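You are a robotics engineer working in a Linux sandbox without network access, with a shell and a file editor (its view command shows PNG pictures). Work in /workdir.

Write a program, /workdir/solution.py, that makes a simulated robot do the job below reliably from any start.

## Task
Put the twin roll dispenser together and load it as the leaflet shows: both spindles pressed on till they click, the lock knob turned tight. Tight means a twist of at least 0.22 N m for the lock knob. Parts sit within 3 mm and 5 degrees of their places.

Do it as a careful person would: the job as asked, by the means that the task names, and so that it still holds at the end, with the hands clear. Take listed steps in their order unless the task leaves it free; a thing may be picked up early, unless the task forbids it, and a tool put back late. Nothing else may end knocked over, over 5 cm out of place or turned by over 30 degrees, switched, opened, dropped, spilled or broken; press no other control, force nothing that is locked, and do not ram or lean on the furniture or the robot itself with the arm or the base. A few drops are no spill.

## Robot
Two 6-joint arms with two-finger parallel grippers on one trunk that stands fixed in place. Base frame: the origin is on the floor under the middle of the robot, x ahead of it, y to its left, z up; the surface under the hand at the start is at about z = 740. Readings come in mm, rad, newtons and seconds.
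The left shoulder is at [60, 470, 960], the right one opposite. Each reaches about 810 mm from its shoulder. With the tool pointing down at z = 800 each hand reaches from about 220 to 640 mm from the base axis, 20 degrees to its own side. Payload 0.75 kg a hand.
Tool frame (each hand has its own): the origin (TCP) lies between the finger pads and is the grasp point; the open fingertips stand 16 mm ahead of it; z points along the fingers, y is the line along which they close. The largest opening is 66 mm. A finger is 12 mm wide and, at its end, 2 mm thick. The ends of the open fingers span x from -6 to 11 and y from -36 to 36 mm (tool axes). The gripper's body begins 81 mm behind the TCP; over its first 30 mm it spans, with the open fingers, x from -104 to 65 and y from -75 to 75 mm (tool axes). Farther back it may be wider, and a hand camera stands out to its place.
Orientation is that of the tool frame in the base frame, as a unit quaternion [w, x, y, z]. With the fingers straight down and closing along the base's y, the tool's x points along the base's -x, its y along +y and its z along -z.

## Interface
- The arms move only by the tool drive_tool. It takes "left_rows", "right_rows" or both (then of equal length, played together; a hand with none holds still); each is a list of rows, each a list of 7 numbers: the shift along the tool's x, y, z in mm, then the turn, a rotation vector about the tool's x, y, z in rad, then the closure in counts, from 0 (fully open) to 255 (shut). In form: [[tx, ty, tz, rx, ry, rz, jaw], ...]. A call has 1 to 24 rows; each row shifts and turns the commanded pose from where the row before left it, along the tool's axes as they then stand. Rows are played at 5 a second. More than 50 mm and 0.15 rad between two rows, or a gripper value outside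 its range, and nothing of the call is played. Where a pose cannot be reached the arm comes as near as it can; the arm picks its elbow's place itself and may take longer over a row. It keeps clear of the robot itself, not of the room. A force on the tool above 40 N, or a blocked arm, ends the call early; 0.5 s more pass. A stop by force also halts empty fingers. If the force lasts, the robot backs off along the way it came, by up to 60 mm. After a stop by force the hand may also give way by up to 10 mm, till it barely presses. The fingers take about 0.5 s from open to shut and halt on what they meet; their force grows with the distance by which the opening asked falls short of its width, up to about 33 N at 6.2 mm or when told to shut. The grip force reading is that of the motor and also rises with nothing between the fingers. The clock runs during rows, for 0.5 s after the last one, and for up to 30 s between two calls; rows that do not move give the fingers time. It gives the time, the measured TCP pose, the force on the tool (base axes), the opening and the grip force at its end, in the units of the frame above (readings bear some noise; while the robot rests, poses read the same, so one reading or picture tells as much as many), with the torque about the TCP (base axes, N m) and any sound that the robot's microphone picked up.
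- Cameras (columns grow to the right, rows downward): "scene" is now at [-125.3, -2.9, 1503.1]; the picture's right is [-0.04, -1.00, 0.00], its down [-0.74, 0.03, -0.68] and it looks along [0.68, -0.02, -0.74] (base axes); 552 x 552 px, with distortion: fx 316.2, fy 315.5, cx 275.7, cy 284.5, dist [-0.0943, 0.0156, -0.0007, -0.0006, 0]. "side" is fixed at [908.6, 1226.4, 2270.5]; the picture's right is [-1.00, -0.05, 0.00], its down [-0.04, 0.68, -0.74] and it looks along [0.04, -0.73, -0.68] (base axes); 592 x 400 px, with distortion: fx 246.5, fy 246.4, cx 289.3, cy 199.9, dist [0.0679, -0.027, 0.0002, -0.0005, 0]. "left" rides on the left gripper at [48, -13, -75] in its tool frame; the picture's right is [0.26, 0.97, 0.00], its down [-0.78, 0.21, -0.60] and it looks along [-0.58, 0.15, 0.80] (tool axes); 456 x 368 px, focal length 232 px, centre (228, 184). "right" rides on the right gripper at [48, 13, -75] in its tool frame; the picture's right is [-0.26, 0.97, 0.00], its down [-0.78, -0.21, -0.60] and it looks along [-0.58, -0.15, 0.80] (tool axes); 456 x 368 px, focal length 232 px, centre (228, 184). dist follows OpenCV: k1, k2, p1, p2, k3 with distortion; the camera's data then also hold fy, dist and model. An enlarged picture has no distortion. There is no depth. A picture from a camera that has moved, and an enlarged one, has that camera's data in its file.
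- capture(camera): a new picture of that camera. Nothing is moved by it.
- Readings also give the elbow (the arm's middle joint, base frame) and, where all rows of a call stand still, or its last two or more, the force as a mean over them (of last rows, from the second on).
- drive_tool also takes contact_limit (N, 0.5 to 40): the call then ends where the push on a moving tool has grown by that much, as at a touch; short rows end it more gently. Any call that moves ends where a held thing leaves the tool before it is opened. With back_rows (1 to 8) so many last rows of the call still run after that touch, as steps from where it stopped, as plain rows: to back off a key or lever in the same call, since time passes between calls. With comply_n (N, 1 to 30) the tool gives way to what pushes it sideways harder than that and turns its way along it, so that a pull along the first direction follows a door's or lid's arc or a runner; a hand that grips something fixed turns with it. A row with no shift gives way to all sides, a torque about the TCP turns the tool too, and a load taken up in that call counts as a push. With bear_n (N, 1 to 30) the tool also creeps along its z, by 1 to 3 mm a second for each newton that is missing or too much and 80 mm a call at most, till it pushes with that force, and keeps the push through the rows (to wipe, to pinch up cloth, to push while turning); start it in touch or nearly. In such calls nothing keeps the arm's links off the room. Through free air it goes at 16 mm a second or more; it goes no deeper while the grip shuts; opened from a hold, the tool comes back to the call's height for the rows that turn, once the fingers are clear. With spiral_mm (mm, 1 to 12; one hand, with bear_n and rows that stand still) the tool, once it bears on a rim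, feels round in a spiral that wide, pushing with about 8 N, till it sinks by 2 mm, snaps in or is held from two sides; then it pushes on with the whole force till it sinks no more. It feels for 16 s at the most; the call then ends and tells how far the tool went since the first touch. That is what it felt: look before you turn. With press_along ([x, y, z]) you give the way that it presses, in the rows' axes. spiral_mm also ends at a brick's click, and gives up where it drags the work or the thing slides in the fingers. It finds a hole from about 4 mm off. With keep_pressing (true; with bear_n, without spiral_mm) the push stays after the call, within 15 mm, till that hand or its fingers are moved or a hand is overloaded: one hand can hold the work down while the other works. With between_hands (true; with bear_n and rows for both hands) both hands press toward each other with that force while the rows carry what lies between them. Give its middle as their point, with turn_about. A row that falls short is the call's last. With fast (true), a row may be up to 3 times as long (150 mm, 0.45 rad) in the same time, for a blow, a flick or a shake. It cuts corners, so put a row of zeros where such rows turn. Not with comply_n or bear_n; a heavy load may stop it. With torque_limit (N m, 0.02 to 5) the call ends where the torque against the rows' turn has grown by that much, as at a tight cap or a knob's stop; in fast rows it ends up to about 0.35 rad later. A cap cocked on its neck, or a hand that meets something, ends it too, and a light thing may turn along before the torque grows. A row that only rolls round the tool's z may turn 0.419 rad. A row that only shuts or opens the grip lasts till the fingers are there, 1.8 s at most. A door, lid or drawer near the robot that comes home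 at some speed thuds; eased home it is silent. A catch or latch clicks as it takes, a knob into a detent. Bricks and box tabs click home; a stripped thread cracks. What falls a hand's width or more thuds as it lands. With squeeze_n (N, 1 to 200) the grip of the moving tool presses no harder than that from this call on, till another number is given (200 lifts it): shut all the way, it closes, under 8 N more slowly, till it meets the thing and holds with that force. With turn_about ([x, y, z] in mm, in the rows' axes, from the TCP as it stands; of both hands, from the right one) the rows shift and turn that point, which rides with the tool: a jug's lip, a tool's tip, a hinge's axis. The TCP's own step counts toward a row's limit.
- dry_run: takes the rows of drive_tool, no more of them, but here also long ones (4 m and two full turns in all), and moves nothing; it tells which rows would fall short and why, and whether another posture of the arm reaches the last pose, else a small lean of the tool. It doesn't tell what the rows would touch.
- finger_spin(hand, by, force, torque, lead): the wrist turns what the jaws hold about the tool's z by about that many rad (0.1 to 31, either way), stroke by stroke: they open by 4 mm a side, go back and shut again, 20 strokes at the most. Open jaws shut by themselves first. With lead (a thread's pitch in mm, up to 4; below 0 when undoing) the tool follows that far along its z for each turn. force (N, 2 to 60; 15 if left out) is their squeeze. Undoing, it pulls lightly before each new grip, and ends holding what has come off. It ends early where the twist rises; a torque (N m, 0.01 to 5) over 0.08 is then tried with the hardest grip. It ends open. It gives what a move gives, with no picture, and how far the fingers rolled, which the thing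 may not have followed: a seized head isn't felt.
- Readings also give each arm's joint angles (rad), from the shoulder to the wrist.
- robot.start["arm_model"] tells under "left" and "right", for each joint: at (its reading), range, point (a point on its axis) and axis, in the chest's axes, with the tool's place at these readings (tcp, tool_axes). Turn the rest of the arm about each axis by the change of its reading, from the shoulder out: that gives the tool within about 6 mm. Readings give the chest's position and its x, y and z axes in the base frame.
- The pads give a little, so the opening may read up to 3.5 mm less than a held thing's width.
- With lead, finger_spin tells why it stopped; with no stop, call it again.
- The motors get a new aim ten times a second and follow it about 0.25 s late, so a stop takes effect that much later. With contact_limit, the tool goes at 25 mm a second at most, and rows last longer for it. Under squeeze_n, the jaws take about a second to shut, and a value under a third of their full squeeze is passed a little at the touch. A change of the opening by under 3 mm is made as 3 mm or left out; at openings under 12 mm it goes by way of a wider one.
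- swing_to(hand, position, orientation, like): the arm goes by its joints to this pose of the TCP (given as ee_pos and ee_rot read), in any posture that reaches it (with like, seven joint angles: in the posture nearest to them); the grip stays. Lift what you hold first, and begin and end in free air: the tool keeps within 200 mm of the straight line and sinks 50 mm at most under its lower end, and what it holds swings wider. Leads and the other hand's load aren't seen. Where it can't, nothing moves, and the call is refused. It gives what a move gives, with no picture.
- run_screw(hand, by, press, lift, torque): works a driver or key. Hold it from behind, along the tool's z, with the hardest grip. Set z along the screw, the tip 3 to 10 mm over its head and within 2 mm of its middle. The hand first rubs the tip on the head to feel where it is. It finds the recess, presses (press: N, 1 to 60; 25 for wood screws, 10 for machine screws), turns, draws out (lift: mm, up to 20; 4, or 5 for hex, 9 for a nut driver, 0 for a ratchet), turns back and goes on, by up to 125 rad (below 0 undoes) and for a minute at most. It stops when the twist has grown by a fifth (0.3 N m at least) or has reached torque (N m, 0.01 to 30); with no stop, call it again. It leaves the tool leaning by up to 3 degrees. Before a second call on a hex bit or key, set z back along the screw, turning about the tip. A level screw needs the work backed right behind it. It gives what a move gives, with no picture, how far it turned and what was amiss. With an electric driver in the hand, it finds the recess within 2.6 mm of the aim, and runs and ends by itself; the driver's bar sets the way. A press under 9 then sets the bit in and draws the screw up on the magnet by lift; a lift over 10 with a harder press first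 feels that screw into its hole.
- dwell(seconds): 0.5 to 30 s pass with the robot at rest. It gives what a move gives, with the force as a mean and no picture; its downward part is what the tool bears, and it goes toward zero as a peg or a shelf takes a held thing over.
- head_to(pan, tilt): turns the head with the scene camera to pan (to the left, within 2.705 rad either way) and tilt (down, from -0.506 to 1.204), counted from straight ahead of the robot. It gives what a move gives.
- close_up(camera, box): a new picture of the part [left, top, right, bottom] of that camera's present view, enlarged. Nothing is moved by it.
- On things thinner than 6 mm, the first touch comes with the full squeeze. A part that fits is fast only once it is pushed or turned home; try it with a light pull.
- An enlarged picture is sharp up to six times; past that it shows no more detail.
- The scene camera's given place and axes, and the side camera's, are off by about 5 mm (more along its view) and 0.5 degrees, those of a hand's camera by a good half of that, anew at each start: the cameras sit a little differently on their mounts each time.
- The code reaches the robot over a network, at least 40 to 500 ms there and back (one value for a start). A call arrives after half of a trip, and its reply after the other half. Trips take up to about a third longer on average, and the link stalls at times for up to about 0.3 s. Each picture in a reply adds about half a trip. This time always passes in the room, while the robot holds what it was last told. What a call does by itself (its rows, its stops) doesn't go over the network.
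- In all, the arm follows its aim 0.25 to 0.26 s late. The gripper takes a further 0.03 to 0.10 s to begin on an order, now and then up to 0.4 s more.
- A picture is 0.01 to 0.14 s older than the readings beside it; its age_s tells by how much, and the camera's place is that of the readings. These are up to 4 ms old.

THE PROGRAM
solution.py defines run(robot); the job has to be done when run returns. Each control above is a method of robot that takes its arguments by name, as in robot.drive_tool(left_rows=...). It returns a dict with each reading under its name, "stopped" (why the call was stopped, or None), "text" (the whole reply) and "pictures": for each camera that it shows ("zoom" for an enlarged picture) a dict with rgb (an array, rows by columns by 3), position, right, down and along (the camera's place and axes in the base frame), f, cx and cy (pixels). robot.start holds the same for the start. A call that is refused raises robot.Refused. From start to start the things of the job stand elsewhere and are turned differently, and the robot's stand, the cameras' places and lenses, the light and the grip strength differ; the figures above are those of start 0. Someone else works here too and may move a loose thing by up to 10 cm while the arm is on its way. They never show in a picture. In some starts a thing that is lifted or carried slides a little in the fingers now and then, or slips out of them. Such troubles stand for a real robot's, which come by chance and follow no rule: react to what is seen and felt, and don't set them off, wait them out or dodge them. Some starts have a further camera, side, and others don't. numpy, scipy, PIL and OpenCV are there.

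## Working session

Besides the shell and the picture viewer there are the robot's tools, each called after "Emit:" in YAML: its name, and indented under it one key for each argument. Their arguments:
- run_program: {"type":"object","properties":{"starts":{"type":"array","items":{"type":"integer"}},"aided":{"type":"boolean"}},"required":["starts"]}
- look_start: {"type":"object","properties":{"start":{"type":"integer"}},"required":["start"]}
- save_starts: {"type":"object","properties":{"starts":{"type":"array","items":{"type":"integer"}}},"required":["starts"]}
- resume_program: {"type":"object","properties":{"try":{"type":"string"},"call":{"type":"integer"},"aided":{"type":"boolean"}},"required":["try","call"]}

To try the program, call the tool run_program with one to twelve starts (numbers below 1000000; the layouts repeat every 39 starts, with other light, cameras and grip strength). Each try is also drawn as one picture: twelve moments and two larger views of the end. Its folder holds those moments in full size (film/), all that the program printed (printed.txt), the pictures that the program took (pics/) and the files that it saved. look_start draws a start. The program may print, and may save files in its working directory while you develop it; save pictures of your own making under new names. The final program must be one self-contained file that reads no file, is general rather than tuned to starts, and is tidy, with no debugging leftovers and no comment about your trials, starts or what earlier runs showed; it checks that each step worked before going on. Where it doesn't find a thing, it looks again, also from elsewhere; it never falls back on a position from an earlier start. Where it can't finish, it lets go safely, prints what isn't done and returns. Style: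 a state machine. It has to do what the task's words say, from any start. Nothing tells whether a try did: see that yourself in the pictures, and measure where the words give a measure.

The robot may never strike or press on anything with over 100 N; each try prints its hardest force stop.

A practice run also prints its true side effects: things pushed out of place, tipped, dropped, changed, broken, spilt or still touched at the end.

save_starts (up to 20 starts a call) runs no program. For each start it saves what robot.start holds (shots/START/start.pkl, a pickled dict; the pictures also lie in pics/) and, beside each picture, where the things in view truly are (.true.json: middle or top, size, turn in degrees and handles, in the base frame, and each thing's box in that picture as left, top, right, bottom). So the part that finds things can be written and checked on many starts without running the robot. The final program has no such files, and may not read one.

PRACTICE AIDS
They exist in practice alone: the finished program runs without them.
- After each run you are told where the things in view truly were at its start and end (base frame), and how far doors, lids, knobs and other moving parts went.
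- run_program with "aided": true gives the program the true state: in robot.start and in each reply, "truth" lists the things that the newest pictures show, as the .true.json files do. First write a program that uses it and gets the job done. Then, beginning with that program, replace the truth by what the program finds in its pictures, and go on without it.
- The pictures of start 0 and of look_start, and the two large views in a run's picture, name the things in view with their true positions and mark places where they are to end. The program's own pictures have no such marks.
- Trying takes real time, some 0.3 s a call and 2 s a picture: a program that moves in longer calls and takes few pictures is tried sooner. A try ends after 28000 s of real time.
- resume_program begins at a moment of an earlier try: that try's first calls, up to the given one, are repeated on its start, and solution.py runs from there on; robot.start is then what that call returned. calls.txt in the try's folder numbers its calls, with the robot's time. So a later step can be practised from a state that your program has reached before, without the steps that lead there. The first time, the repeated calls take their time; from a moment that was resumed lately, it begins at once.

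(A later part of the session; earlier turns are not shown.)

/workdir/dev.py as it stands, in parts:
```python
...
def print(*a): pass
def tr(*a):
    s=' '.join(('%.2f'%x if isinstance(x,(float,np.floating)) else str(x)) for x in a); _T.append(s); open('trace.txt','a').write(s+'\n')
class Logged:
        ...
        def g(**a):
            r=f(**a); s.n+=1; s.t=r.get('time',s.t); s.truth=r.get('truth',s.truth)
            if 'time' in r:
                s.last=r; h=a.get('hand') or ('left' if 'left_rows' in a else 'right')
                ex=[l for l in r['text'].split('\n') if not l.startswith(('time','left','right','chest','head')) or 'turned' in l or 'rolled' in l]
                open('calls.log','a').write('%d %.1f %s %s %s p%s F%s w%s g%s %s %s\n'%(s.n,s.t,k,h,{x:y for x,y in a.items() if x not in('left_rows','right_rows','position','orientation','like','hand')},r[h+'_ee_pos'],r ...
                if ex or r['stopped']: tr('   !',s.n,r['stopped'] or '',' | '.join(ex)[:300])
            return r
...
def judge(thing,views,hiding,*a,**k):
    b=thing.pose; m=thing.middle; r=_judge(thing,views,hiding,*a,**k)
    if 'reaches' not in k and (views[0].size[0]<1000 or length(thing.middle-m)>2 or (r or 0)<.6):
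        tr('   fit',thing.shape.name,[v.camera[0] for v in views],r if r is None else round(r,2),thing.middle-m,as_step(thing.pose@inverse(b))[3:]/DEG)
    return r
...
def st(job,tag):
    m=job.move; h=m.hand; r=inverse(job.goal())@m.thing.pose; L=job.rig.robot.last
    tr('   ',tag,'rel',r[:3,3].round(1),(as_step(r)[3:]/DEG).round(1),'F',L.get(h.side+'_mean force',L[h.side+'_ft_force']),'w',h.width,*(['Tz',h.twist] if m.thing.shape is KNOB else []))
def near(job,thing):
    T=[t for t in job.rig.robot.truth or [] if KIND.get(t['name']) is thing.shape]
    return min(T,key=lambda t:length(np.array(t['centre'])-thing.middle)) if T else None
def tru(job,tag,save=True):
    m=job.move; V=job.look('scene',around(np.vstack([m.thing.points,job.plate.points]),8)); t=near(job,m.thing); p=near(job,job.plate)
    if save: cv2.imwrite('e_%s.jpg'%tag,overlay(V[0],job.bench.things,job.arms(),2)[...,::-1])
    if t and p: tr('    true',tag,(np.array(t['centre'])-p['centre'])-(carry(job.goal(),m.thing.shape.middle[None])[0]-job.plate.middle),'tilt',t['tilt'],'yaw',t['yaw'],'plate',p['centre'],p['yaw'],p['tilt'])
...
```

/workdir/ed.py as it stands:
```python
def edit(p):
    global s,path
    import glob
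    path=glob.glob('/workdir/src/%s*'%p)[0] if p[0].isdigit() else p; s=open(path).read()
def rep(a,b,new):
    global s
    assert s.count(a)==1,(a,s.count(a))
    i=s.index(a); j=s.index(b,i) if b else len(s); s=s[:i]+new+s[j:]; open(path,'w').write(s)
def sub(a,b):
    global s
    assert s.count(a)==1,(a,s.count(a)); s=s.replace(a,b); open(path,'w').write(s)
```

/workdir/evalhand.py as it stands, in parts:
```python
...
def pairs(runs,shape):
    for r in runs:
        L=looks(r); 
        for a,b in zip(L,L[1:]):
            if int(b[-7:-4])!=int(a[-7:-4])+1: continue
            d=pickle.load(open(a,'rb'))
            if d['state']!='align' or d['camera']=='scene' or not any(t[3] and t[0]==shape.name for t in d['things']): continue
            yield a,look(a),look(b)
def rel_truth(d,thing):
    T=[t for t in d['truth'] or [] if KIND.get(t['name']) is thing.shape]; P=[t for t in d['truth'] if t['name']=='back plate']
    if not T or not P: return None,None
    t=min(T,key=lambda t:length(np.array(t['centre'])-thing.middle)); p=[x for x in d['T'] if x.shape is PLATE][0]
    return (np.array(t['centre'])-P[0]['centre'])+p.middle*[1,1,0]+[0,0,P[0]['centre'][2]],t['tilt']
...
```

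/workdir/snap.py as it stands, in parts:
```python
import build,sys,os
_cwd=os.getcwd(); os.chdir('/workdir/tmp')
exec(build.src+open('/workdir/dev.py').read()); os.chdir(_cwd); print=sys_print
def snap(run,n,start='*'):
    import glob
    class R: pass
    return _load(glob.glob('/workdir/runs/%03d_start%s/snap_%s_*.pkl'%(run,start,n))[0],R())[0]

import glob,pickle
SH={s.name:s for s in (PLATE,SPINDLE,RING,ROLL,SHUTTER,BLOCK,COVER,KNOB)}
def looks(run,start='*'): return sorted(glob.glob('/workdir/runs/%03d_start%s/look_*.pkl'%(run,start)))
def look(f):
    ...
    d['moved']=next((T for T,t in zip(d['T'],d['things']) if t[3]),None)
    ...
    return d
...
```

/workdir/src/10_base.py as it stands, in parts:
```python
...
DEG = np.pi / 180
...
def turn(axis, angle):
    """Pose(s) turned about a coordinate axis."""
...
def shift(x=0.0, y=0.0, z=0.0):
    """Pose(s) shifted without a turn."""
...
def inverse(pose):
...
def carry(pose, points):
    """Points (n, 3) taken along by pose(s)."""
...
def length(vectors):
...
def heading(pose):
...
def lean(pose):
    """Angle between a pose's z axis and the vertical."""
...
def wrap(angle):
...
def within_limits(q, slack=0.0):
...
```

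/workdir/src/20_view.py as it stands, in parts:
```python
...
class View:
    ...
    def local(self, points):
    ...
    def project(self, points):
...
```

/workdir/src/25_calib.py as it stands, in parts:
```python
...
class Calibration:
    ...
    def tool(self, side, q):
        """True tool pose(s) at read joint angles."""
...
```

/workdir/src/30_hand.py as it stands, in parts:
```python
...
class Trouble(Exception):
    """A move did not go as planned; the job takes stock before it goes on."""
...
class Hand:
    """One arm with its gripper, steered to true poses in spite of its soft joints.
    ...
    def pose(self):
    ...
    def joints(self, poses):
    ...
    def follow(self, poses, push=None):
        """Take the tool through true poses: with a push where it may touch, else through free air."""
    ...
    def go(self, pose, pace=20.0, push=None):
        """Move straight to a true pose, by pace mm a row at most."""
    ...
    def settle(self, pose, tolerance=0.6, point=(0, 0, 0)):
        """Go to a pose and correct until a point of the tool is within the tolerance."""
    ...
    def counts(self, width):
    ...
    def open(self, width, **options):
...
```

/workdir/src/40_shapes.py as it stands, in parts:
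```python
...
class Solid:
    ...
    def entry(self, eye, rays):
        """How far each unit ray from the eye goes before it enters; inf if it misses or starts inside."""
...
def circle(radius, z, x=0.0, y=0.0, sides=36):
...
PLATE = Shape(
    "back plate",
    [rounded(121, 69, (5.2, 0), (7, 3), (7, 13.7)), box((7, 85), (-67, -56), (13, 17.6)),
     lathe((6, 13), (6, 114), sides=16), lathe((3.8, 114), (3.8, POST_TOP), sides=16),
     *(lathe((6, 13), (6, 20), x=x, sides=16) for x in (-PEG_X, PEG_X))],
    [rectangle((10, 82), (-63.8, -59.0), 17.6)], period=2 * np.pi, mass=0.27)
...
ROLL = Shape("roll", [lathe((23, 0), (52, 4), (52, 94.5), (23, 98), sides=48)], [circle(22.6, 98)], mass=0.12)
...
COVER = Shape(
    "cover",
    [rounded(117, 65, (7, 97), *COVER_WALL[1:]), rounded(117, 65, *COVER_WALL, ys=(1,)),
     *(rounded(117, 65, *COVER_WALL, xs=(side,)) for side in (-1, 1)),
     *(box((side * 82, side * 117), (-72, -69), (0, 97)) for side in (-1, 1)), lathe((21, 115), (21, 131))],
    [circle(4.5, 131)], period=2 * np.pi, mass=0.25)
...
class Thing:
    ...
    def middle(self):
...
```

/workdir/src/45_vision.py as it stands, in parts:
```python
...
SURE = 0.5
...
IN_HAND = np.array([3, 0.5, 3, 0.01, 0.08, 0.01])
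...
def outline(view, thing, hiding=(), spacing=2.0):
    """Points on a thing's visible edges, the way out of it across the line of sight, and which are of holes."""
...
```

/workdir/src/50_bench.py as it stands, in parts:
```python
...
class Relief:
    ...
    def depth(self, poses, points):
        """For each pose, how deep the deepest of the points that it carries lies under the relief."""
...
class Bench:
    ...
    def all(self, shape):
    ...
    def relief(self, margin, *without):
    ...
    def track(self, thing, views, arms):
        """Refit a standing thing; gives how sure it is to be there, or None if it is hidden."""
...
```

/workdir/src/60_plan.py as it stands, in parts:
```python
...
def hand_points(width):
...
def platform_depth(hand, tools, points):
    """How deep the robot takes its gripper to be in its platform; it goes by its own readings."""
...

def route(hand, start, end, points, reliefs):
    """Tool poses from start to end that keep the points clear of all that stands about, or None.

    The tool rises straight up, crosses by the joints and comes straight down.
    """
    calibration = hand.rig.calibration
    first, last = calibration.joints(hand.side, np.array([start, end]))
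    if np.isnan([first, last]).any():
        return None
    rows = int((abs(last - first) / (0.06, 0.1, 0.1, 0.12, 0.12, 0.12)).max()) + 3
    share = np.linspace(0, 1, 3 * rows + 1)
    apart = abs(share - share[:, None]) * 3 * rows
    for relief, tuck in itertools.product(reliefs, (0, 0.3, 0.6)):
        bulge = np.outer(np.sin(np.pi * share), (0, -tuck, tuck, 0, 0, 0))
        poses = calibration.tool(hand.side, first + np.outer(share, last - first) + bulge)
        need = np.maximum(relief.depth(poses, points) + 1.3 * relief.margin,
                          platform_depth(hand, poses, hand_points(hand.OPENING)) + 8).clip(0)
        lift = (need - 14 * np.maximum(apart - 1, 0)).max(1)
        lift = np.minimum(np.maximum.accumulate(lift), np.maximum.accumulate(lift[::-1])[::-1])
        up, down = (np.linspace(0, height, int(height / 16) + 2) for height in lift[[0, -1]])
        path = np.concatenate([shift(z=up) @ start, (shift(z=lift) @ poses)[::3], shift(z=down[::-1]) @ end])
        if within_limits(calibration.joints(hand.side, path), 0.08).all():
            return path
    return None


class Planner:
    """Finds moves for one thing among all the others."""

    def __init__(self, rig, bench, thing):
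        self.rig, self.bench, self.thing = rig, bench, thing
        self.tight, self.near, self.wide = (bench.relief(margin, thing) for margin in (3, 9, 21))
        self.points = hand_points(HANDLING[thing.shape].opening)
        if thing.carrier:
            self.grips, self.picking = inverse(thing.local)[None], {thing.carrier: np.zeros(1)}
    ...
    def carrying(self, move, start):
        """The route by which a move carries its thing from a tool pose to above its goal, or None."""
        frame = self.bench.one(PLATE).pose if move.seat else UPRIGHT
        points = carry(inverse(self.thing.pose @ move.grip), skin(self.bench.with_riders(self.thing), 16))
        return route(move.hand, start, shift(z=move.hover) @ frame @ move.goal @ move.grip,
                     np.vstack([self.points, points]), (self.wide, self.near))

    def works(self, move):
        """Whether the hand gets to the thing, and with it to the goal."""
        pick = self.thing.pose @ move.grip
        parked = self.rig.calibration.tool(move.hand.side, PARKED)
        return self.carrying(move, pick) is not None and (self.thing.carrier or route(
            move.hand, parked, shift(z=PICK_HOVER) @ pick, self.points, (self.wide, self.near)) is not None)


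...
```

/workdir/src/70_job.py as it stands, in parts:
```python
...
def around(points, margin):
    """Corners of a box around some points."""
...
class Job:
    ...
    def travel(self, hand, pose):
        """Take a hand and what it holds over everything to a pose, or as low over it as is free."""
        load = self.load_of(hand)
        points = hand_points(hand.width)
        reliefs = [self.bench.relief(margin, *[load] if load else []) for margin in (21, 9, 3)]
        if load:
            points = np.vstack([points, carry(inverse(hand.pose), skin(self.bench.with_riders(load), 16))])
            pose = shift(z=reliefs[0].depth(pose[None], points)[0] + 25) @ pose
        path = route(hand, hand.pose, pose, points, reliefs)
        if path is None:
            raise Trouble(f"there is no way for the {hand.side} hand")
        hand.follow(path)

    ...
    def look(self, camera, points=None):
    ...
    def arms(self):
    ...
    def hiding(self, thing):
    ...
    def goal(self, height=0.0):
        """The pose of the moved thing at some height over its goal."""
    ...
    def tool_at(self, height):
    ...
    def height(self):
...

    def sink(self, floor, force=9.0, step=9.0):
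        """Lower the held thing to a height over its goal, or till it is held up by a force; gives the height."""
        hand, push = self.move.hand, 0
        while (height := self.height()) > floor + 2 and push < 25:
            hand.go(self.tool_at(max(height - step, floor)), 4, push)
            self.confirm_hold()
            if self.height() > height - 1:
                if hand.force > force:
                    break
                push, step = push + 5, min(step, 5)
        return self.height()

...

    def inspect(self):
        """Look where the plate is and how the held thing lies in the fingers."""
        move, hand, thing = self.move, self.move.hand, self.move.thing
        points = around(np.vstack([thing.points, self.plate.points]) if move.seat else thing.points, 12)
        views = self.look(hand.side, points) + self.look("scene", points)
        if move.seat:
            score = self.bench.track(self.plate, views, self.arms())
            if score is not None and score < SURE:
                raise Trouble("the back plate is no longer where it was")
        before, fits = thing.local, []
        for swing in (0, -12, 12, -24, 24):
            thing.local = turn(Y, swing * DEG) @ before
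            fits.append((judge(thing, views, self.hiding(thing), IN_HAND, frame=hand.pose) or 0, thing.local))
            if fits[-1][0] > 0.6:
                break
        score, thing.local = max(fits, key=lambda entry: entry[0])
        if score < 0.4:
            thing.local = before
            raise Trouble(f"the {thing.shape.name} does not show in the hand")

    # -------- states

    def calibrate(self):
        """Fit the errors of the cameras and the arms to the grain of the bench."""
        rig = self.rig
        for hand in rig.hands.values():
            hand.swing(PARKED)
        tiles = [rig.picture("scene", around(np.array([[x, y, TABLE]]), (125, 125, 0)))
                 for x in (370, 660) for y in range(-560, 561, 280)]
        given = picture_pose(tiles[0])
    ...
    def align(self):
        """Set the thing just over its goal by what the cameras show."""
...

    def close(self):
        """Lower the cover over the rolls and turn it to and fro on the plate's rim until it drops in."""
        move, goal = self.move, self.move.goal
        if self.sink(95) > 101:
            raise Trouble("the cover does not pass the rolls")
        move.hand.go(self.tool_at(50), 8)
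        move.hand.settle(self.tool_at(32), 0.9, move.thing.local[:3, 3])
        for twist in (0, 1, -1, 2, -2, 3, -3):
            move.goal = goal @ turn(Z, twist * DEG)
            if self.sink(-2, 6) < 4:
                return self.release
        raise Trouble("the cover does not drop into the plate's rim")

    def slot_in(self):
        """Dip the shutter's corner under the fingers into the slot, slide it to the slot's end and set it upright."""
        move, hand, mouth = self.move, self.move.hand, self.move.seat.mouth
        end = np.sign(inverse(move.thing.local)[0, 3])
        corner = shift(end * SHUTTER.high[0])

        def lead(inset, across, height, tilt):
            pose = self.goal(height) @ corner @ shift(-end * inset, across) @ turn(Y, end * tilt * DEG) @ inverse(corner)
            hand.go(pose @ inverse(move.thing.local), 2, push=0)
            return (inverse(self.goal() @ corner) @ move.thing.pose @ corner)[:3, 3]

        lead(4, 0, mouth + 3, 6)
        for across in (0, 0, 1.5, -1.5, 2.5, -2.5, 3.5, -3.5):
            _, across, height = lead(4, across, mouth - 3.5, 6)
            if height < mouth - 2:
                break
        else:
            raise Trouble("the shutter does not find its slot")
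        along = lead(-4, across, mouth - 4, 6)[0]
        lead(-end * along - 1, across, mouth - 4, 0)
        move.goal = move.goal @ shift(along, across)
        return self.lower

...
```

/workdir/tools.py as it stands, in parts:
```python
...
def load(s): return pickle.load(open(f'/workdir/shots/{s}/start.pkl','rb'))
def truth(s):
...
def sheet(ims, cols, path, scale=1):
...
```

```bash
cd /workdir && cat > t1.py <<'EOF'
from evalhand import *
from tools import sheet
ims=[]
for f,a,b in pairs([49],ROLL):
    t=b['moved']; side=a['camera']; H=b['hands'][side][2]; tc,tilt=rel_truth(b,t); out=[]
    p0=t.pose
    for V in ([a['view']],[b['view']]):
        t.pose=p0; s=judge(t,V,b['hide'](t),np.array([4,4,6,.002,.002,.01]),frame=H) or 0
        out.append('%.2f %s t%.1f loc%s'%(s,(t.middle-tc).round(1) if tc is not None else '',lean(t.pose)/DEG,carry(inverse(H)@t.pose,np.array([[0,0,90]]))[0].round(1)))
    print(f[17:-4],'tilt',tilt,' | '.join(out))
    if a['n'] in (356,288):
        v=a['view']; t.pose=p0; o=cv2.resize(v.rgb[...,::-1],None,fx=1.5,fy=1.5)
        for q in v.project(outline(v,t,b['hide'](t))[0]): cv2.circle(o,tuple(int(1.5*a+.5) for a in q),1,(0,255,0),-1)
        ims.append(o); print(v.f,v.size)
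sheet(ims,2,'tmp/a.png')
EOF
python3 t1.py
```

```text
_start0/look_275 tilt 0 0.74 [-0.7  0.6  0.8] t0.2 loc[ 2.1 36.1 -0.1] | 0.51 [ 2.9 -5.9 -1.1] t0.3 loc[-1.  29.4  1.7]
_start0/look_279 tilt 1 0.78 [-0.6  0.7  1.4] t0.3 loc[ 2.3 35.4  0.4] | 0.43 [ 6.3 -1.6 -4.1] t0.2 loc[-4.4 32.6  5.8]
_start0/look_340 tilt 0 0.57 [-0.3 -0.7 -1.5] t0.2 loc[ 4.  35.1  6.5] | 0.74 [ 11.7  -0.2 -16.4] t0.2 loc[-5.2 42.8 21.3]
_start0/look_345 tilt 2 0.73 [ 0.   0.4 -0.9] t0.0 loc[ 4.  35.2  6.5] | 0.67 [ 6.8 -1.3 -9. ] t0.0 loc[-2.3 38.1 14.6]
_start27/look_288 tilt 0 0.75 [ 1.3  1.  -7.8] t0.2 loc[ 2.9 36.5 12.8] | 0.89 [1.6 0.1 0.1] t0.2 loc[ 2.  36.3  4.9]
232.5 [456 368]
_start27/look_292 tilt 1 0.79 [ 0.6  1.2 -7.1] t0.0 loc[ 3.4 35.8 12.8] | 0.88 [ 1.2 -0.2  0.4] t0.1 loc[ 1.9 35.4  5.3]
_start27/look_329 tilt 0 0.68 [ 0.2  1.6 -6.8] t0.2 loc[  0.7 -33.7   8. ] | 0.74 [ 16.1   0.1 -23.4] t0.2 loc[-11.8 -43.5  24.6]
_start27/look_337 tilt 4 0.69 [-2.1  2.1 -7.2] t0.9 loc[ -0.1 -32.3   8. ] | 0.51 [ 5.   1.3 -6.3] t1.0 loc[ -5.7 -36.7   7.3]
_start27/look_340 tilt 2 0.71 [ 0.2  2.9 -7. ] t0.4 loc[  0.2 -33.3   8.2] | 0.61 [ 5.9 -0.4 -7.9] t0.3 loc[ -1.1 -39.7   9. ]
_start27/look_347 tilt 3 0.65 [ 0.9  2.9 -8.1] t0.2 loc[  0.6 -33.4   9. ] | 0.66 [ 6.2  0.1 -8.8] t0.2 loc[ -0.8 -39.1   9.6]
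_start8/look_097 tilt 0 0.75 [ 1.5  1.2 -5.3] t0.2 loc[  2.5 -34.5  11.4] | 0.66 [ 6.   9.8 -6.8] t0.2 loc[  0.4 -25.   12.9]
_start8/look_356 tilt 0 0.70 [ 2.  -0.5 -4.1] t0.4 loc[  1.8 -34.    8.2] | 0.79 [ 9.7  2.8 -6.7] t0.4 loc[  0.5 -25.7  10.8]
232.5 [456 368]
_start8/look_361 tilt 0 0.71 [ 1.9 -1.2 -4. ] t0.4 loc[  1.8 -34.2   8. ] | 0.79 [ 9.3  2.9 -6.8] t0.4 loc[  1.2 -25.7  10.9]
_start8/look_402 tilt 0 0.67 [-0.9  1.8 -4.1] t0.1 loc[  1.7 -33.7   8.1] | 0.75 [ 12.4   1.2 -17.2] t0.1 loc[ -9.4 -41.3  21.1]
_start8/look_406 tilt 2 0.73 [-1.6  1.6 -3.5] t0.1 loc[  1.8 -33.3   6.5] | 0.58 [  9.    1.8 -12.8] t0.1 loc[ -7.  -38.7  16.1]
_start8/look_409 tilt 2 0.74 [ 0.2  4.  -3.6] t0.4 loc[  1.3 -33.1   7.5] | 0.43 [  6.5   2.  -11.9] t0.4 loc[ -3.2 -38.1  15.7]
```

View /workdir/tmp/a.png

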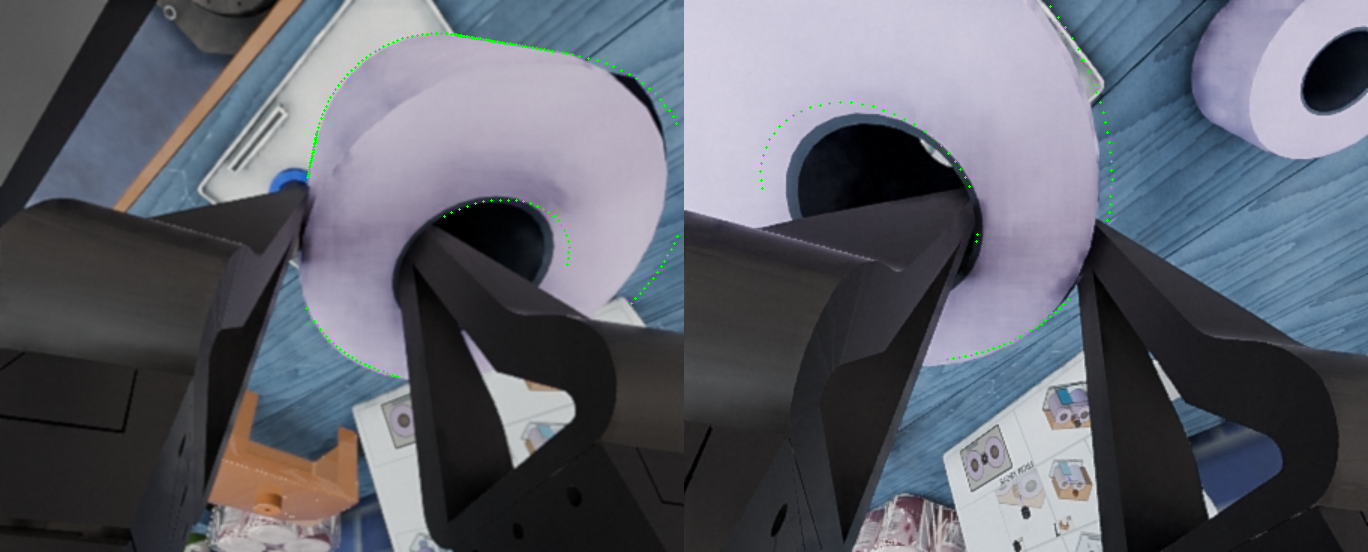

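```bash
cd /workdir && cat > t1.py <<'EOF'
from evalhand import *
import tools
print({tuple(t['size']) for k in range(39) for t in tools.truth(k) if 'toilet' in t['name']})
for r in (49,):
  for f in looks(r):
    d=pickle.load(open(f,'rb'))
    if d['camera']=='scene' or d['state'] not in('approach','align') or not any(t[3] and t[0]=='roll' for t in d['things']): continue
    d=look(f); t=d['moved']; T=min([x for x in d['truth'] if 'toilet' in x['name']],key=lambda x:length(np.array(x['centre'])-t.middle))
    p0=t.pose; out=[]
    for hide in (0,):
        t.pose=p0; s=judge(t,[d['view']],d['hide'](t),np.array([4,4,8,.002,.002,.01])) or 0
        out.append('%.2f dz %.1f'%(s,t.middle[2]-T['centre'][2]))
    e=d['view'].eye-t.middle
    print(f[17:-4],d['state'],out,'cam az rel %.0f'%(wrap(np.arctan2(e[1],e[0])-T['yaw']*DEG)/DEG),'r %.0f h %.0f'%(length(e[:2]),e[2]-49),T['size'])
EOF
python3 t1.py
```

```text
{(104.0, 104.0, 98.0)}
_start0/look_268 approach ['0.86 dz -0.8'] cam az rel -104 r 64 h 120 [104.0, 104.0, 98.0]
_start0/look_275 align ['0.74 dz 0.8'] cam az rel -102 r 63 h 65 [104.0, 104.0, 98.0]
_start0/look_279 align ['0.78 dz 1.4'] cam az rel -102 r 62 h 66 [104.0, 104.0, 98.0]
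_start0/look_333 approach ['0.80 dz -0.7'] cam az rel -159 r 62 h 120 [104.0, 104.0, 98.0]
_start0/look_340 align ['0.57 dz -1.4'] cam az rel -160 r 61 h 71 [104.0, 104.0, 98.0]
_start0/look_345 align ['0.73 dz -0.9'] cam az rel -161 r 61 h 72 [104.0, 104.0, 98.0]
_start27/look_278 approach ['0.94 dz -0.9'] cam az rel 13 r 69 h 128 [104.0, 104.0, 98.0]
_start27/look_288 align ['0.75 dz -7.8'] cam az rel 13 r 70 h 85 [104.0, 104.0, 98.0]
_start27/look_292 align ['0.79 dz -7.1'] cam az rel 13 r 68 h 86 [104.0, 104.0, 98.0]
_start27/look_319 approach ['0.95 dz -1.6'] cam az rel -55 r 47 h 127 [104.0, 104.0, 98.0]
_start27/look_329 align ['0.68 dz -6.9'] cam az rel -51 r 52 h 80 [104.0, 104.0, 98.0]
_start27/look_337 align ['0.68 dz -7.3'] cam az rel -51 r 56 h 78 [104.0, 104.0, 98.0]
_start27/look_340 align ['0.71 dz -7.0'] cam az rel -54 r 47 h 83 [104.0, 104.0, 98.0]
_start27/look_347 align ['0.67 dz -8.1'] cam az rel -54 r 46 h 84 [104.0, 104.0, 98.0]
_start8/look_088 approach ['0.93 dz -0.9'] cam az rel -1 r 53 h 121 [104.0, 104.0, 98.0]
_start8/look_097 align ['0.76 dz -5.2'] cam az rel -1 r 50 h 76 [104.0, 104.0, 98.0]
_start8/look_348 approach ['0.94 dz -1.1'] cam az rel 9 r 51 h 121 [104.0, 104.0, 98.0]
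_start8/look_356 align ['0.71 dz -4.4'] cam az rel 13 r 49 h 73 [104.0, 104.0, 98.0]
_start8/look_361 align ['0.70 dz -4.0'] cam az rel 14 r 50 h 73 [104.0, 104.0, 98.0]
_start8/look_394 approach ['0.94 dz -0.9'] cam az rel 34 r 49 h 120 [104.0, 104.0, 98.0]
_start8/look_402 align ['0.67 dz -4.1'] cam az rel 32 r 49 h 73 [104.0, 104.0, 98.0]
_start8/look_406 align ['0.73 dz -2.6'] cam az rel 32 r 52 h 69 [104.0, 104.0, 98.0]
_start8/look_409 align ['0.75 dz -3.6'] cam az rel 30 r 49 h 73 [104.0, 104.0, 98.0]
```

```bash
cd /workdir && awk '/^408 /,/^530 /' runs/049_start27/trace.txt | grep -v '^[0-9]*.*\(survey\|check\|choose\)' | sed 's/  */ /g' | cut -c1-100 | awk 'NR<48 || NR>62'
```

```text
408 654s approach cover right seat cost 0.2 pitch 20->20 rise 0
 fit cover ['r'] 1.00 [-0.75 -0.21 0. ] [ 0. 0. -0.12]
411 663s grip
 w 41.30
418 674s transport
420 681s align
 fit back plate ['r', 's'] 0.80 [ 0.12 -0.13 0. ] [ 0. 0. -0.05]
 fit cover ['r', 's'] 0.92 [-0.7 1.58 -0.19] [-0.35 -0.1 -0.25]
 fit back plate ['r', 's'] 0.73 [-1.22 0.23 0. ] [0. 0. 0.77]
 fit cover ['r', 's'] 0.92 [ 0.17 0.05 -0.15] [ 0.08 -0.08 -0.14]
 fit back plate ['r', 's'] 0.77 [-0.12 -0.04 0. ] [0. 0. 0.]
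 fit cover ['r', 's'] 0.92 [-0.04 -0.07 0.11] [0.04 0.03 0.09]
 align rel [ 0. -0.1 146.1] [ 0. -0.2 -0.2] F [-5.9, -9.55, -6.56] w 41.30
434 694s close
 435 p0 to 137 rel [ -0.9 -0.1 135.6] [ 0. -0. -0.2] F [8.0, 12.4, 0.09] w 41.30
 436 p0 to 127 rel [ -2.1 -1.5 126.6] [-0.2 0.2 0.2] F [7.28, 12.04, -0.24] w 41.30
 437 p0 to 118 rel [ -1.7 -0.9 116.9] [-0.2 0.1 -0.1] F [7.3, 12.21, -0.68] w 41.30
 438 p0 to 108 rel [ -0.6 -1.4 106.2] [-0. -0. -0.1] F [7.46, 11.67, -1.02] w 41.30
 439 p0 to 97 rel [-1.9 -0.3 99.5] [ 0.1 0.3 -0.3] F [6.0, 9.89, -1.26] w 41.30
 440 p0 to 95 rel [-0.6 -0.7 95.9] [0.1 0.1 0. ] F [0.83, 0.81, -0.03] w 41.30
 447 p0 to 24 rel [-0.9 1.3 25.2] [-0. 0.2 -0.5] F [0.51, 0.89, 0.02] w 41.30
 448 p0 to 16 rel [ 0.6 0.8 15.9] [ 0.1 -0.2 0. ] F [0.66, 0.74, 0.01] w 41.30
 449 p0 to 7 rel [-1.1 0.9 9.3] [ 0.3 -0. 0. ] F [-0.04, 0.36, 4.51] w 41.30
 450 p0 to 0 rel [-3.7 2.2 6.8] [0.4 0.4 0.1] F [-0.15, -0.8, 7.85] w 41.30
 451 p0 to -2 rel [-5.6 2.8 6.5] [ 0.7 0.9 -0.3] F [-1.99, -2.45, 8.64] w 41.30
 452 p0 to -2 rel [-5.8 2.7 6.5] [ 0.6 1.1 -1.1] F [0.36, 2.04, 5.86] w 41.30
 453 p5 to 1 rel [-3.4 0.6 5.6] [-0.1 0.3 -1. ] F [-4.68, -5.48, 2.2] w 41.30
 454 p10 to 1 rel [-4.3 0.5 5.3] [-0.2 0.6 -1. ] F [0.23, 0.62, 12.44] w 41.30
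 455 p0 to -2 rel [-5.3 2. 5.2] [0.4 0.8 0.5] F [2.24, 2.09, 11.36] w 41.30
 456 p0 to -2 rel [-3.9 0.1 5.2] [-0.3 0.6 -1.6] F [-3.14, -3.24, 3.94] w 41.30
 457 p5 to 0 rel [-3.5 0.3 5.1] [-0.2 0.6 -1.4] F [-3.82, -4.25, 4.57] w 41.30
 458 p10 to 0 rel [-3.6 0.3 5.1] [-0.2 0.6 -1.4] F [0.39, 1.96, 9.58] w 41.30
 459 p0 to -2 rel [-4.7 2.9 5. ] [0.9 0.5 1.2] F [6.11, 9.29, 0.32] w 41.30
 460 p5 to 0 rel [-4.4 2.5 5. ] [0.9 0.6 0.9] F [6.22, 9.36, 2.69] w 41.30
 461 p10 to -0 rel [-3.6 1.9 4.9] [0.8 0.4 0.9] F [2.58, 4.02, 9.54] w 41.30
 462 p0 to -2 rel [-2.4 3.4 4.8] [ 0.1 0.4 -1.6] F [-4.96, -7.38, 1.18] w 41.30
 463 p5 to -0 rel [-2.8 3.2 4.7] [ 0. 0.6 -1.4] F [3.09, 5.26, 7.88] w 41.30
 464 p0 to -2 rel [-1.7 2.6 4.9] [1. 0.3 1.2] F [5.83, 8.47, 0.11] w 41.30
 465 p5 to -0 rel [-1.6 2.2 4.8] [0.8 0.2 1.2] F [-3.4, -6.31, 5.3] w 41.30
 466 p10 to -0 rel [-1.8 2.3 4.6] [0.8 0.2 1.1] F [0.84, -0.25, 10.28] w 41.30
TROUBLE the cover does not drop into the plate's rim
466 748s recover
472 757s transport
474 766s align
 fit back plate ['r', 's'] 0.75 [0.79 0.2 0. ] [0. 0. 0.51]
 fit cover ['r', 's'] 0.92 [-0.34 -2.49 -5.84] [-1.96 0.24 1.35]
 fit back plate ['r', 's'] 0.77 [0.16 0.02 0. ] [0. 0. 0.08]
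 503 p0 to 4 rel [-0.6 0.5 7.5] [ 0.3 0. -0.4] F [-0.3, 0.32, 1.66] w 41.30
 504 p0 to -1 rel [-3.7 0.8 6.8] [ 0.3 0.8 -0.2] F [0.81, 0.7, 9.07] w 41.30
 505 p0 to -2 rel [-3.8 0.7 6.8] [ 0.3 0.9 -1.1] F [-2.99, -3.28, 3.95] w 41.10
 506 p5 to 2 rel [-3.4 0.3 6.7] [ 0.1 0.7 -0.9] F [-3.45, -4.73, 2.22] w 41.10
 507 p10 to 2 rel [-2.4 -0.4 6.6] [-0.1 0.4 -0.7] F [-2.76, -3.93, 4.96] w 41.30
 508 p15 to 2 rel [-3. -0.7 6.4] [-0.3 0.6 -0.7] F [0.7, 0.3, 12.43] w 41.30
 509 p0 to -2 rel [-4.4 1.1 5. ] [0.1 0.8 0. ] F [1.92, 2.26, 9.9] w 41.30
 510 p0 to -2 rel [-4.8 1.3 5. ] [ 0.3 0.9 -0. ] F [2.39, 2.75, 9.99] w 41.30
 511 p0 to -2 rel [-2.6 1.1 5.4] [-0.1 0.6 -1.2] F [-5.01, -7.15, 0.18] w 41.30
 512 p5 to 0 rel [-2.4 0.9 5.4] [-0.2 0.6 -1.2] F [-1.58, -2.53, 3.78] w 41.30
 513 p10 to 0 rel [-2.8 0.8 5.2] [-0.2 0.7 -1.1] F [-0.56, 0.15, 8.53] w 41.30
 514 p0 to -2 rel [-5.2 3.3 4.9] [0.7 1. 1.1] F [3.08, 3.68, 9.51] w 41.30
 515 p0 to -2 rel [-3.8 3.3 5. ] [ 0.2 0.8 -1.5] F [-4.7, -7.35, 0.9] w 41.30
 516 p5 to 0 rel [-2.4 1. 4.8] [-0.2 0.5 -0.8] F [-2.45, -3.93, 3.89] w 41.30
 517 p10 to -0 rel [-3. 1.6 4.5] [-0. 0.6 -0.8] F [1.85, 1.96, 12.33] w 41.30
 518 p0 to -2 rel [-1.5 2. 0.3] [0.4 0.2 1.2] F [6.61, 9.44, -3.85] w 41.30
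 519 p0 to -2 rel [-1. 1.7 0.4] [0.5 0.1 1.2] F [6.8, 10.37, -4.24] w 41.30
 520 p5 to -2 rel [-0.2 1.9 -0.6] [ 0.5 -0. 1. ] F [4.47, 5.88, -2.78] w 41.30
520 836s release
 521 p0 to -1 rel [-0.2 1.8 -0.5] [0.6 0. 1.1] F [5.07, 7.66, -3.52] w 41.30
 fit cover ['s'] 0.96 [-0.05 0.13 0. ] [ 0. 0. -0.]
 fit cover ['s'] 0.96 [-0.76 0.02 0.93] [ 0.05 -0.01 -0. ]
```

```bash
cd /workdir && cat > e.py <<'EOF'
from ed import *
edit('60')
rep('''def route(''','''class Planner:''','''def route(hand, start, end, points, near, wide):
    """Tool poses from start to end that keep some points clear of the near relief, or None.

    The tool rises straight up, pauses, crosses by the joints and comes straight down.
    As far as the arm reaches, it stays well above the wide relief.
    """
    calibration = hand.rig.calibration
    first, last = calibration.joints(hand.side, np.array([start, end]))
    if np.isnan([first, last]).any():
        return None
    rows = int((abs(last - first) / (0.06, 0.1, 0.1, 0.12, 0.12, 0.12)).max()) + 3
    share = np.linspace(0, 1, 3 * rows + 1)
    slope = 14 * np.maximum(abs(share - share[:, None]) * 3 * rows - 1, 0)
    ladder = np.arange(0, 240, 6.0)

    def arch(need):
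        lift = (need.clip(0) - slope).max(1)
        return np.minimum(np.maximum.accumulate(lift), np.maximum.accumulate(lift[::-1])[::-1])

    ways = []
    for tuck in (0, 0.3, 0.6):
        bulge = np.outer(np.sin(np.pi * share), (0, -tuck, tuck, 0, 0, 0))
        poses = calibration.tool(hand.side, first + np.outer(share, last - first) + bulge)
        reached = within_limits(calibration.joints(hand.side, shift(z=ladder[:, None]) @ poses), 0.08)
        ceiling = np.r_[-1, ladder][reached.cumprod(0).sum(0)]
        least = arch(np.maximum(near.depth(poses, points) + 1.3 * near.margin,
                                platform_depth(hand, poses, hand_points(hand.OPENING)) + 8))
        if (least <= ceiling).all():
            wanted = arch(wide.depth(poses, points) + 32)
            lift = np.maximum(least, np.minimum(wanted, (ceiling + slope).min(1)))
            ways.append((np.maximum(wanted - lift, 0).mean() + 5 * tuck, lift, poses))
            if (lift >= wanted).all():
                break
    if not ways:
        return None
    _, lift, poses = min(ways, key=lambda way: way[0])
    up, down = (np.r_[np.linspace(0, height, int(height / 16) + 2), height, height] for height in lift[[0, -1]])
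    return np.concatenate([shift(z=up) @ start, (shift(z=lift) @ poses)[::3], shift(z=down[::-1]) @ end])


''')
sub("np.vstack([self.points, points]), (self.wide, self.near))","np.vstack([self.points, points]), self.near, self.wide)")
sub("self.points, (self.wide, self.near)) is not None)","self.points, self.near, self.wide) is not None)")
edit('70')
sub('''        reliefs = [self.bench.relief(margin, *[load] if load else []) for margin in (21, 9, 3)]
''','''        near, wide = (self.bench.relief(margin) for margin in (3, 21))
''')
sub("pose = shift(z=reliefs[0].depth(pose[None], points)[0] + 25) @ pose","pose = shift(z=wide.depth(pose[None], points)[0] + 25) @ pose")
sub("route(hand, hand.pose, pose, points, reliefs)","route(hand, hand.pose, pose, points, near, wide)")
sub('''            score = self.bench.track(self.plate, views, self.arms())
            if score is not None and score < SURE:
                raise Trouble("the back plate is no longer where it was")
        before, fits = thing.local, []
        for swing in (0, -12, 12, -24, 24):
            thing.local = turn(Y, swing * DEG) @ before
            fits.append((judge(thing, views, self.hiding(thing), IN_HAND, frame=hand.pose) or 0, thing.local))
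            if fits[-1][0] > 0.6:
                break
        score, thing.local = max(fits, key=lambda entry: entry[0])
        if score < 0.4:
''','''            self.inspect_plate(views)
        before, fits = thing.local, []
        for swing in (0, -12, 12, -24, 24):
            thing.local = turn(Y, swing * DEG) @ before
            score = judge(thing, views, self.hiding(thing), IN_HAND, frame=hand.pose) or 0
            fits.append((score - 0.18 * bool(swing), thing.local))
            if score > 0.65:
                break
        score, thing.local = max(fits, key=lambda entry: entry[0])
        if score < 0.3:
''')
sub('''    # -------- states
''','''    def inspect_plate(self, views):
        """Refit the plate. Under the cover its edges mislead, so there only a clear shift counts."""
        plate, before = self.plate, self.plate.pose
        score = self.bench.track(plate, views, self.arms())
        if score is not None and score < SURE:
            raise Trouble("the back plate is no longer where it was")
        if self.move.thing.shape is COVER and length(plate.points - carry(before, PLATE.points)).max() < 4:
            plate.pose = before

    # -------- states
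''')
rep('''    def close(self):''','''    def slot_in(self):''','''    def close(self):
        """Lower the cover over the rolls and onto the post."""
        hand = self.move.hand
        if self.sink(95) > 101:
            raise Trouble("the cover does not pass the rolls")
        hand.go(self.tool_at(50), 8)
        hand.settle(self.tool_at(32), 0.9, self.move.thing.local[:3, 3])
        if self.sink(12) > 17:
            raise Trouble("the cover does not find the post")
        return self.rock

    def rock(self):
        """Rock the cover about the post's tip and turn it to and fro until it drops into the plate's rim."""
        hand, tip = self.move.hand, shift(z=125)
        phase = np.linspace(0, 2 * np.pi, 22)
        for twist in (0.7, 1.4, 2.1, 2.8, 2.1, 3.5):
            if self.sink(-2, 4, 3) < 3:
                return self.release
            tilt = DEG * np.minimum(3 * np.sin(phase / 2), 1)
            rocking = turn(X, tilt * np.sin(3 * phase)) @ turn(Y, tilt * np.cos(3 * phase))
            poses = self.goal(self.height() - 3) @ tip @ rocking @ turn(Z, twist * DEG * np.sin(phase)) @ inverse(tip)
            hand.follow(poses @ inverse(self.move.thing.local), push=2)
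        raise Trouble("the cover does not drop into the plate's rim")

''')
EOF
python3 e.py; cat > hook.py <<'EOF'
def EXP(job):
    m=job.move; h=m.hand; g=m.goal
    job.close()
    _f=Hand.follow
    def f(s,poses,push=None):
        r=_f(s,poses,push)
        if len(poses)==22: st(job,'ROCKED')
        return r
    Hand.follow=f
    for err in (0,1,-1,2,-2,0,-.5,.5):
        m.goal=g@turn(Z,err*DEG); n=job.rig.robot.n
        h.go(job.tool_at(15),4,0); h.settle(job.tool_at(13),.9,m.thing.local[:3,3])
        try: job.rock(); res='ok'
        except Trouble as e: res='FAIL'
        tr('RESULT',err,res,job.rig.robot.n-n,job.height()); tru(job,'c',0)
EOF
ls runs/049_start27/snap_434*; sed -i 's|runs/$(printf %03d $1)_\*|runs/$(printf %03d $1)_start${4:-*}|g' rs; ./rs 49 434 close 27
```

```text
runs/049_start27/snap_434_close.pkl
/workdir/runs/049_start27/snap_434_close.pkl close
```

Emit:
resume_program:
  try: "049_start27"
  call: 434
  aided: true

```text
start 27: the program ran to its end; ended at 947 s after 133 calls; force stops 0; side effects: dp cover is still touched; picture: runs/050_start27/film.png
truly, at the start (base frame, mm): back plate middle [459.0, -49.0, 811.0], turned -107.0 degrees; dispenser cover middle [650.0, -396.0, 805.0], turned -167.0 degrees; shutter middle [434.0, -288.0, 793.0], turned -69.0 degrees; brake ring middle [384.0, 374.0, 745.0], turned 25.0 degrees; pink toilet roll middle [476.0, 184.0, 789.0], turned -172.0 degrees; brake ring middle [619.0, 199.0, 745.0], turned 174.0 degrees; pink toilet roll middle [610.0, 357.0, 789.0], turned -30.0 degrees; lock knob middle [301.0, -391.0, 751.0], turned 178.0 degrees; roll spindle middle [289.0, -5.0, 758.0], turned -130.0 degrees; roll spindle middle [276.0, 143.0, 758.0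], turned -125.0 degrees; slotted block middle [434.0, -288.0, 754.0], turned -69.0 degrees
truly, at the end (base frame, mm): back plate middle [344.0, 22.0, 811.0], turned -78.0 degrees; dispenser cover middle [344.0, 22.0, 809.0], turned -78.0 degrees; shutter middle [296.0, -35.0, 789.0], turned -78.0 degrees; brake ring middle [331.0, 83.0, 749.0], turned -69.0 degrees; pink toilet roll middle [333.0, 85.0, 803.0], turned 168.0 degrees; brake ring middle [357.0, -40.0, 749.0], turned -85.0 degrees; pink toilet roll middle [357.0, -41.0, 803.0], turned -91.0 degrees; lock knob middle [301.0, -391.0, 751.0], turned 178.0 degrees; roll spindle middle [331.0, 83.0, 796.0], turned 176.0 degrees; roll spindle middle [357.0, -40.0, 796.0], turned -18.0 degrees; slotted block middle [435.0, -288.0, 754.0], turned -68.0 degrees
end 567 calls 947s sim 241s real seated 7
```

```bash
cd /workdir && grep 'RESULT\|ROCKED\|true\|Trace\|Error' runs/050*/trace.txt | sed 's/  */ /g' | cut -c1-130
```

```text
 ROCKED rel [1.9 0.5 2.5] [-0.3 -0.5 0.2] F [2.2, 2.99, -6.35] w 41.30
RESULT 0 ok 10 -0.11
 true c [0. 0. 1.] tilt 0 yaw -86.00 plate [345.0, 23.0, 811.0] -86.00 0
 ROCKED rel [-2.9 2.7 4.5] [ 0.4 0.4 -0.3] F [5.2, 7.35, -3.2] w 41.30
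 ROCKED rel [-1.9 2.6 4.9] [ 0.2 0.2 -0.2] F [2.05, 3.61, -4.05] w 41.30
 ROCKED rel [-2.3 2.9 4.1] [ 0.4 0.3 -0.1] F [-3.69, -5.49, 3.0] w 41.30
 ROCKED rel [-2.6 2.7 2.7] [-0. 0.6 -1.1] F [1.63, 2.95, 3.71] w 41.30
RESULT 1 ok 18 2.70
 true c [1. 2. 5.] tilt 2 yaw -85.00 plate [346.0, 24.0, 811.0] -85.00 0
RESULT -1 ok 11 2.72
 true c [0. 3. 6.] tilt 2 yaw -86.00 plate [345.0, 22.0, 811.0] -85.00 0
 ROCKED rel [-1.3 1.8 8.6] [-0.1 0.4 -0.2] F [3.95, 5.6, -4.29] w 41.30
 ROCKED rel [-1.1 1.3 9.5] [-0.3 0.1 0.3] F [-1.13, -1.42, -5.23] w 41.30
 ROCKED rel [-1. 2.6 7.8] [0.2 0.4 0.2] F [-3.31, -4.89, -0.36] w 41.10
 ROCKED rel [-2.4 1.6 7.7] [ 0. 0.4 -0.3] F [-2.79, -4.76, 0.79] w 41.10
 ROCKED rel [-2.7 1.8 7.8] [-0. 0.5 -0.2] F [-1.68, -3.02, 1.89] w 41.10
 ROCKED rel [-2.7 1.9 7.6] [-0. 0.2 0.1] F [-5.13, -7.9, 2.32] w 41.30
RESULT 2 FAIL 22 7.63
 true c [ 0. 0. 11.] tilt 0 yaw -76.00 plate [346.0, 24.0, 811.0] -85.00 0
 ROCKED rel [ 0.5 -0.4 8.4] [-0.1 0.3 0.1] F [3.26, 5.12, -4.7] w 41.30
 ROCKED rel [0.9 0.6 8.4] [0.2 0.1 0.2] F [2.42, 3.39, -3.75] w 41.30
 ROCKED rel [ 0.6 -0. 8.5] [-0.3 0.2 -1.2] F [-2.04, -2.97, 1.88] w 41.30
 ROCKED rel [ 0.2 -0.4 8.1] [-0.2 0.5 -1. ] F [-2.55, -4.47, 1.76] w 41.30
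 ROCKED rel [ 2. -1. 4.7] [-0.6 -0. -0.8] F [-4.55, -6.68, -1.98] w 41.30
RESULT -2 ok 25 -0.36
 true c [0. 0. 2.] tilt 0 yaw -80.00 plate [344.0, 19.0, 811.0] -80.00 0
 ROCKED rel [ 1.8 -0.9 -0.2] [-0.5 -0.4 -0.1] F [2.64, 4.1, -5.83] w 41.30
RESULT 0 ok 10 -0.25
 true c [0. 1. 2.] tilt 1 yaw -78.00 plate [344.0, 20.0, 811.0] -78.00 0
RESULT -0.50 ok 9 -2.50
 true c [0. 0. 0.] tilt 0 yaw -78.00 plate [344.0, 21.0, 811.0] -78.00 0
RESULT 0.50 ok 9 -2.26
 true c [0. 0. 0.] tilt 0 yaw -78.00 plate [344.0, 22.0, 811.0] -78.00 0
```

```bash
cd /workdir && cat > e.py <<'EOF'
from ed import *
edit('70')
rep('''    def inspect(self):''','''    # -------- states''','''    def inspect(self, plate_too=True):
        """Look how the held thing lies in the fingers, and where the plate is."""
        move, hand, thing = self.move, self.move.hand, self.move.thing
        points = around(np.vstack([thing.points, self.plate.points]) if move.seat else thing.points, 12)
        views = self.look(hand.side, points) + self.look("scene", points)
        if move.seat and plate_too:
            self.inspect_plate(views)
        before, fits = thing.local, []
        for swing in (0, -12, 12, -24, 24):
            thing.local = turn(Y, swing * DEG) @ before
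            score = judge(thing, views, self.hiding(thing), IN_HAND, frame=hand.pose) or 0
            fits.append((score - 0.18 * bool(swing), thing.local))
            if score > 0.65:
                break
        score, thing.local = max(fits, key=lambda entry: entry[0])
        if score < 0.3:
            thing.local = before
            raise Trouble(f"the {thing.shape.name} does not show in the hand")

    def inspect_plate(self, views):
        """Refit the plate. Under the cover its edges mislead, so there only a clear shift counts."""
        plate, before = self.plate, self.plate.pose
        score = self.bench.track(plate, views, self.arms())
        if score is not None and score < SURE:
            raise Trouble("the back plate is no longer where it was")
        if self.move.thing.shape is COVER and length(plate.points - carry(before, PLATE.points)).max() < 4:
            plate.pose = before

''')
rep('''        return self.rock

''','''    def slot_in(self):''','''        return self.drop_in

    def drop_in(self):
        """Lower the cover into the plate's rim; where it lands on the rim, lift it and try it turned a little."""
        move, hand, goal = self.move, self.move.hand, self.move.goal
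        for twist in (0, 0.7, -0.7, 0, 1.4, -1.4, 2.1, -2.1):
            move.goal = goal @ turn(Z, twist * DEG)
            hand.settle(self.tool_at(14), 0.9, move.thing.local[:3, 3])
            if self.sink(-2, step=3.5, most=5) < 1.5:
                return self.release
            hand.go(self.tool_at(16), 4, push=0)
            self.inspect(plate_too=False)
        raise Trouble("the cover does not drop into the plate's rim")

''')
sub('''        if self.sink(12) > 17:''','''        if self.sink(14) > 19:''')
sub('''    def sink(self, floor, force=9.0, step=9.0):
        """Lower the held thing to a height over its goal, or till it is held up by a force; gives the height."""
        hand, push = self.move.hand, 0
        while (height := self.height()) > floor + 2 and push < 25:''','''    def sink(self, floor, force=9.0, step=9.0, most=20):
        """Lower the held thing to a height over its goal, or till a force holds it up; gives the height.

        Where it stalls, the arm pushes harder, by most newtons at the most.
        """
        hand, push = self.move.hand, 0
        while (height := self.height()) > floor + 2 and push <= most:''')
EOF
python3 e.py; cat > hook.py <<'EOF'
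def EXP(job):
    m=job.move; h=m.hand; g=m.goal
    job.align(); job.close()
    for err in (0,1,-1,2,-2,0,-.5,.5):
        m.goal=g@turn(Z,err*DEG); n=job.rig.robot.n
        try: job.drop_in(); res='ok'
        except Trouble as e: res='FAIL'
        tr('RESULT',err,res,job.rig.robot.n-n,job.height(),(heading(m.goal)-heading(g))/DEG); tru(job,'c',0)
        h.go(job.tool_at(16),4,0); job.inspect(False)
EOF
./rs 49 420 align 27
```

```text
/workdir/runs/049_start27/snap_420_align.pkl align
```

Emit:
resume_program:
  try: "049_start27"
  call: 420
  aided: true

```text
start 27: the program crashed; ended at 715 s after 23 calls; force stops 0; side effects: dp cover is still touched; picture: runs/051_start27/film.png
truly, at the start (base frame, mm): back plate middle [459.0, -49.0, 811.0], turned -107.0 degrees; dispenser cover middle [650.0, -396.0, 805.0], turned -167.0 degrees; shutter middle [434.0, -288.0, 793.0], turned -69.0 degrees; brake ring middle [384.0, 374.0, 745.0], turned 25.0 degrees; pink toilet roll middle [476.0, 184.0, 789.0], turned -172.0 degrees; brake ring middle [619.0, 199.0, 745.0], turned 174.0 degrees; pink toilet roll middle [610.0, 357.0, 789.0], turned -30.0 degrees; lock knob middle [301.0, -391.0, 751.0], turned 178.0 degrees; roll spindle middle [289.0, -5.0, 758.0], turned -130.0 degrees; roll spindle middle [276.0, 143.0, 758.0], turned -125.0 degrees; slotted block middle [434.0, -288.0, 754.0], turned -69.0 degrees
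truly, at the end (base frame, mm): back plate middle [345.0, 10.0, 811.0], turned -92.0 degrees; dispenser cover middle [342.0, 17.0, 835.0], turned -87.0 degrees; shutter middle [284.0, -34.0, 789.0], turned -92.0 degrees; brake ring middle [348.0, 73.0, 749.0], turned -83.0 degrees; pink toilet roll middle [348.0, 70.0, 803.0], turned 150.0 degrees; brake ring middle [342.0, -53.0, 749.0], turned -99.0 degrees; pink toilet roll middle [343.0, -50.0, 803.0], turned -103.0 degrees; lock knob middle [301.0, -391.0, 751.0], turned 178.0 degrees; roll spindle middle [348.0, 73.0, 796.0], turned 162.0 degrees; roll spindle middle [343.0, -53.0, 796.0], turned -32.0 degrees; slotted block middle [435.0, -288.0, 754.0], turned -68.0 degrees
Traceback (most recent call last):
  File "solution.py", line 2226, in run
    if globals().get("EXP"): EXP(job); state=None
                             ~~~^^^^^
  File "<string>", line 3, in EXP
  File "solution.py", line 1980, in close
    raise Trouble("the cover does not find the post")
<run_path>.Trouble: the cover does not find the post
```

```bash
cd /workdir && grep -B1 'RESULT\|fit cover\|Trace\|Error' runs/051*/trace.txt | grep -v '^--' | sed 's/  */ /g' | cut -c1-100 | head -90; grep true runs/051*/trace.txt
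```

```text
 fit back plate ['r', 's'] 0.80 [ 0.07 -0.11 0. ] [ 0. 0. -0.03]
 fit cover ['r', 's'] 0.96 [-0.72 1.58 -0.13] [-0.35 -0.11 -0.25]
 fit back plate ['r', 's'] 0.76 [ 0.13 -0.2 0. ] [ 0. 0. -0.04]
 fit cover ['r', 's'] 0.95 [ 0.05 0.01 -0.04] [ 0.13 -0.03 -0.08]
```

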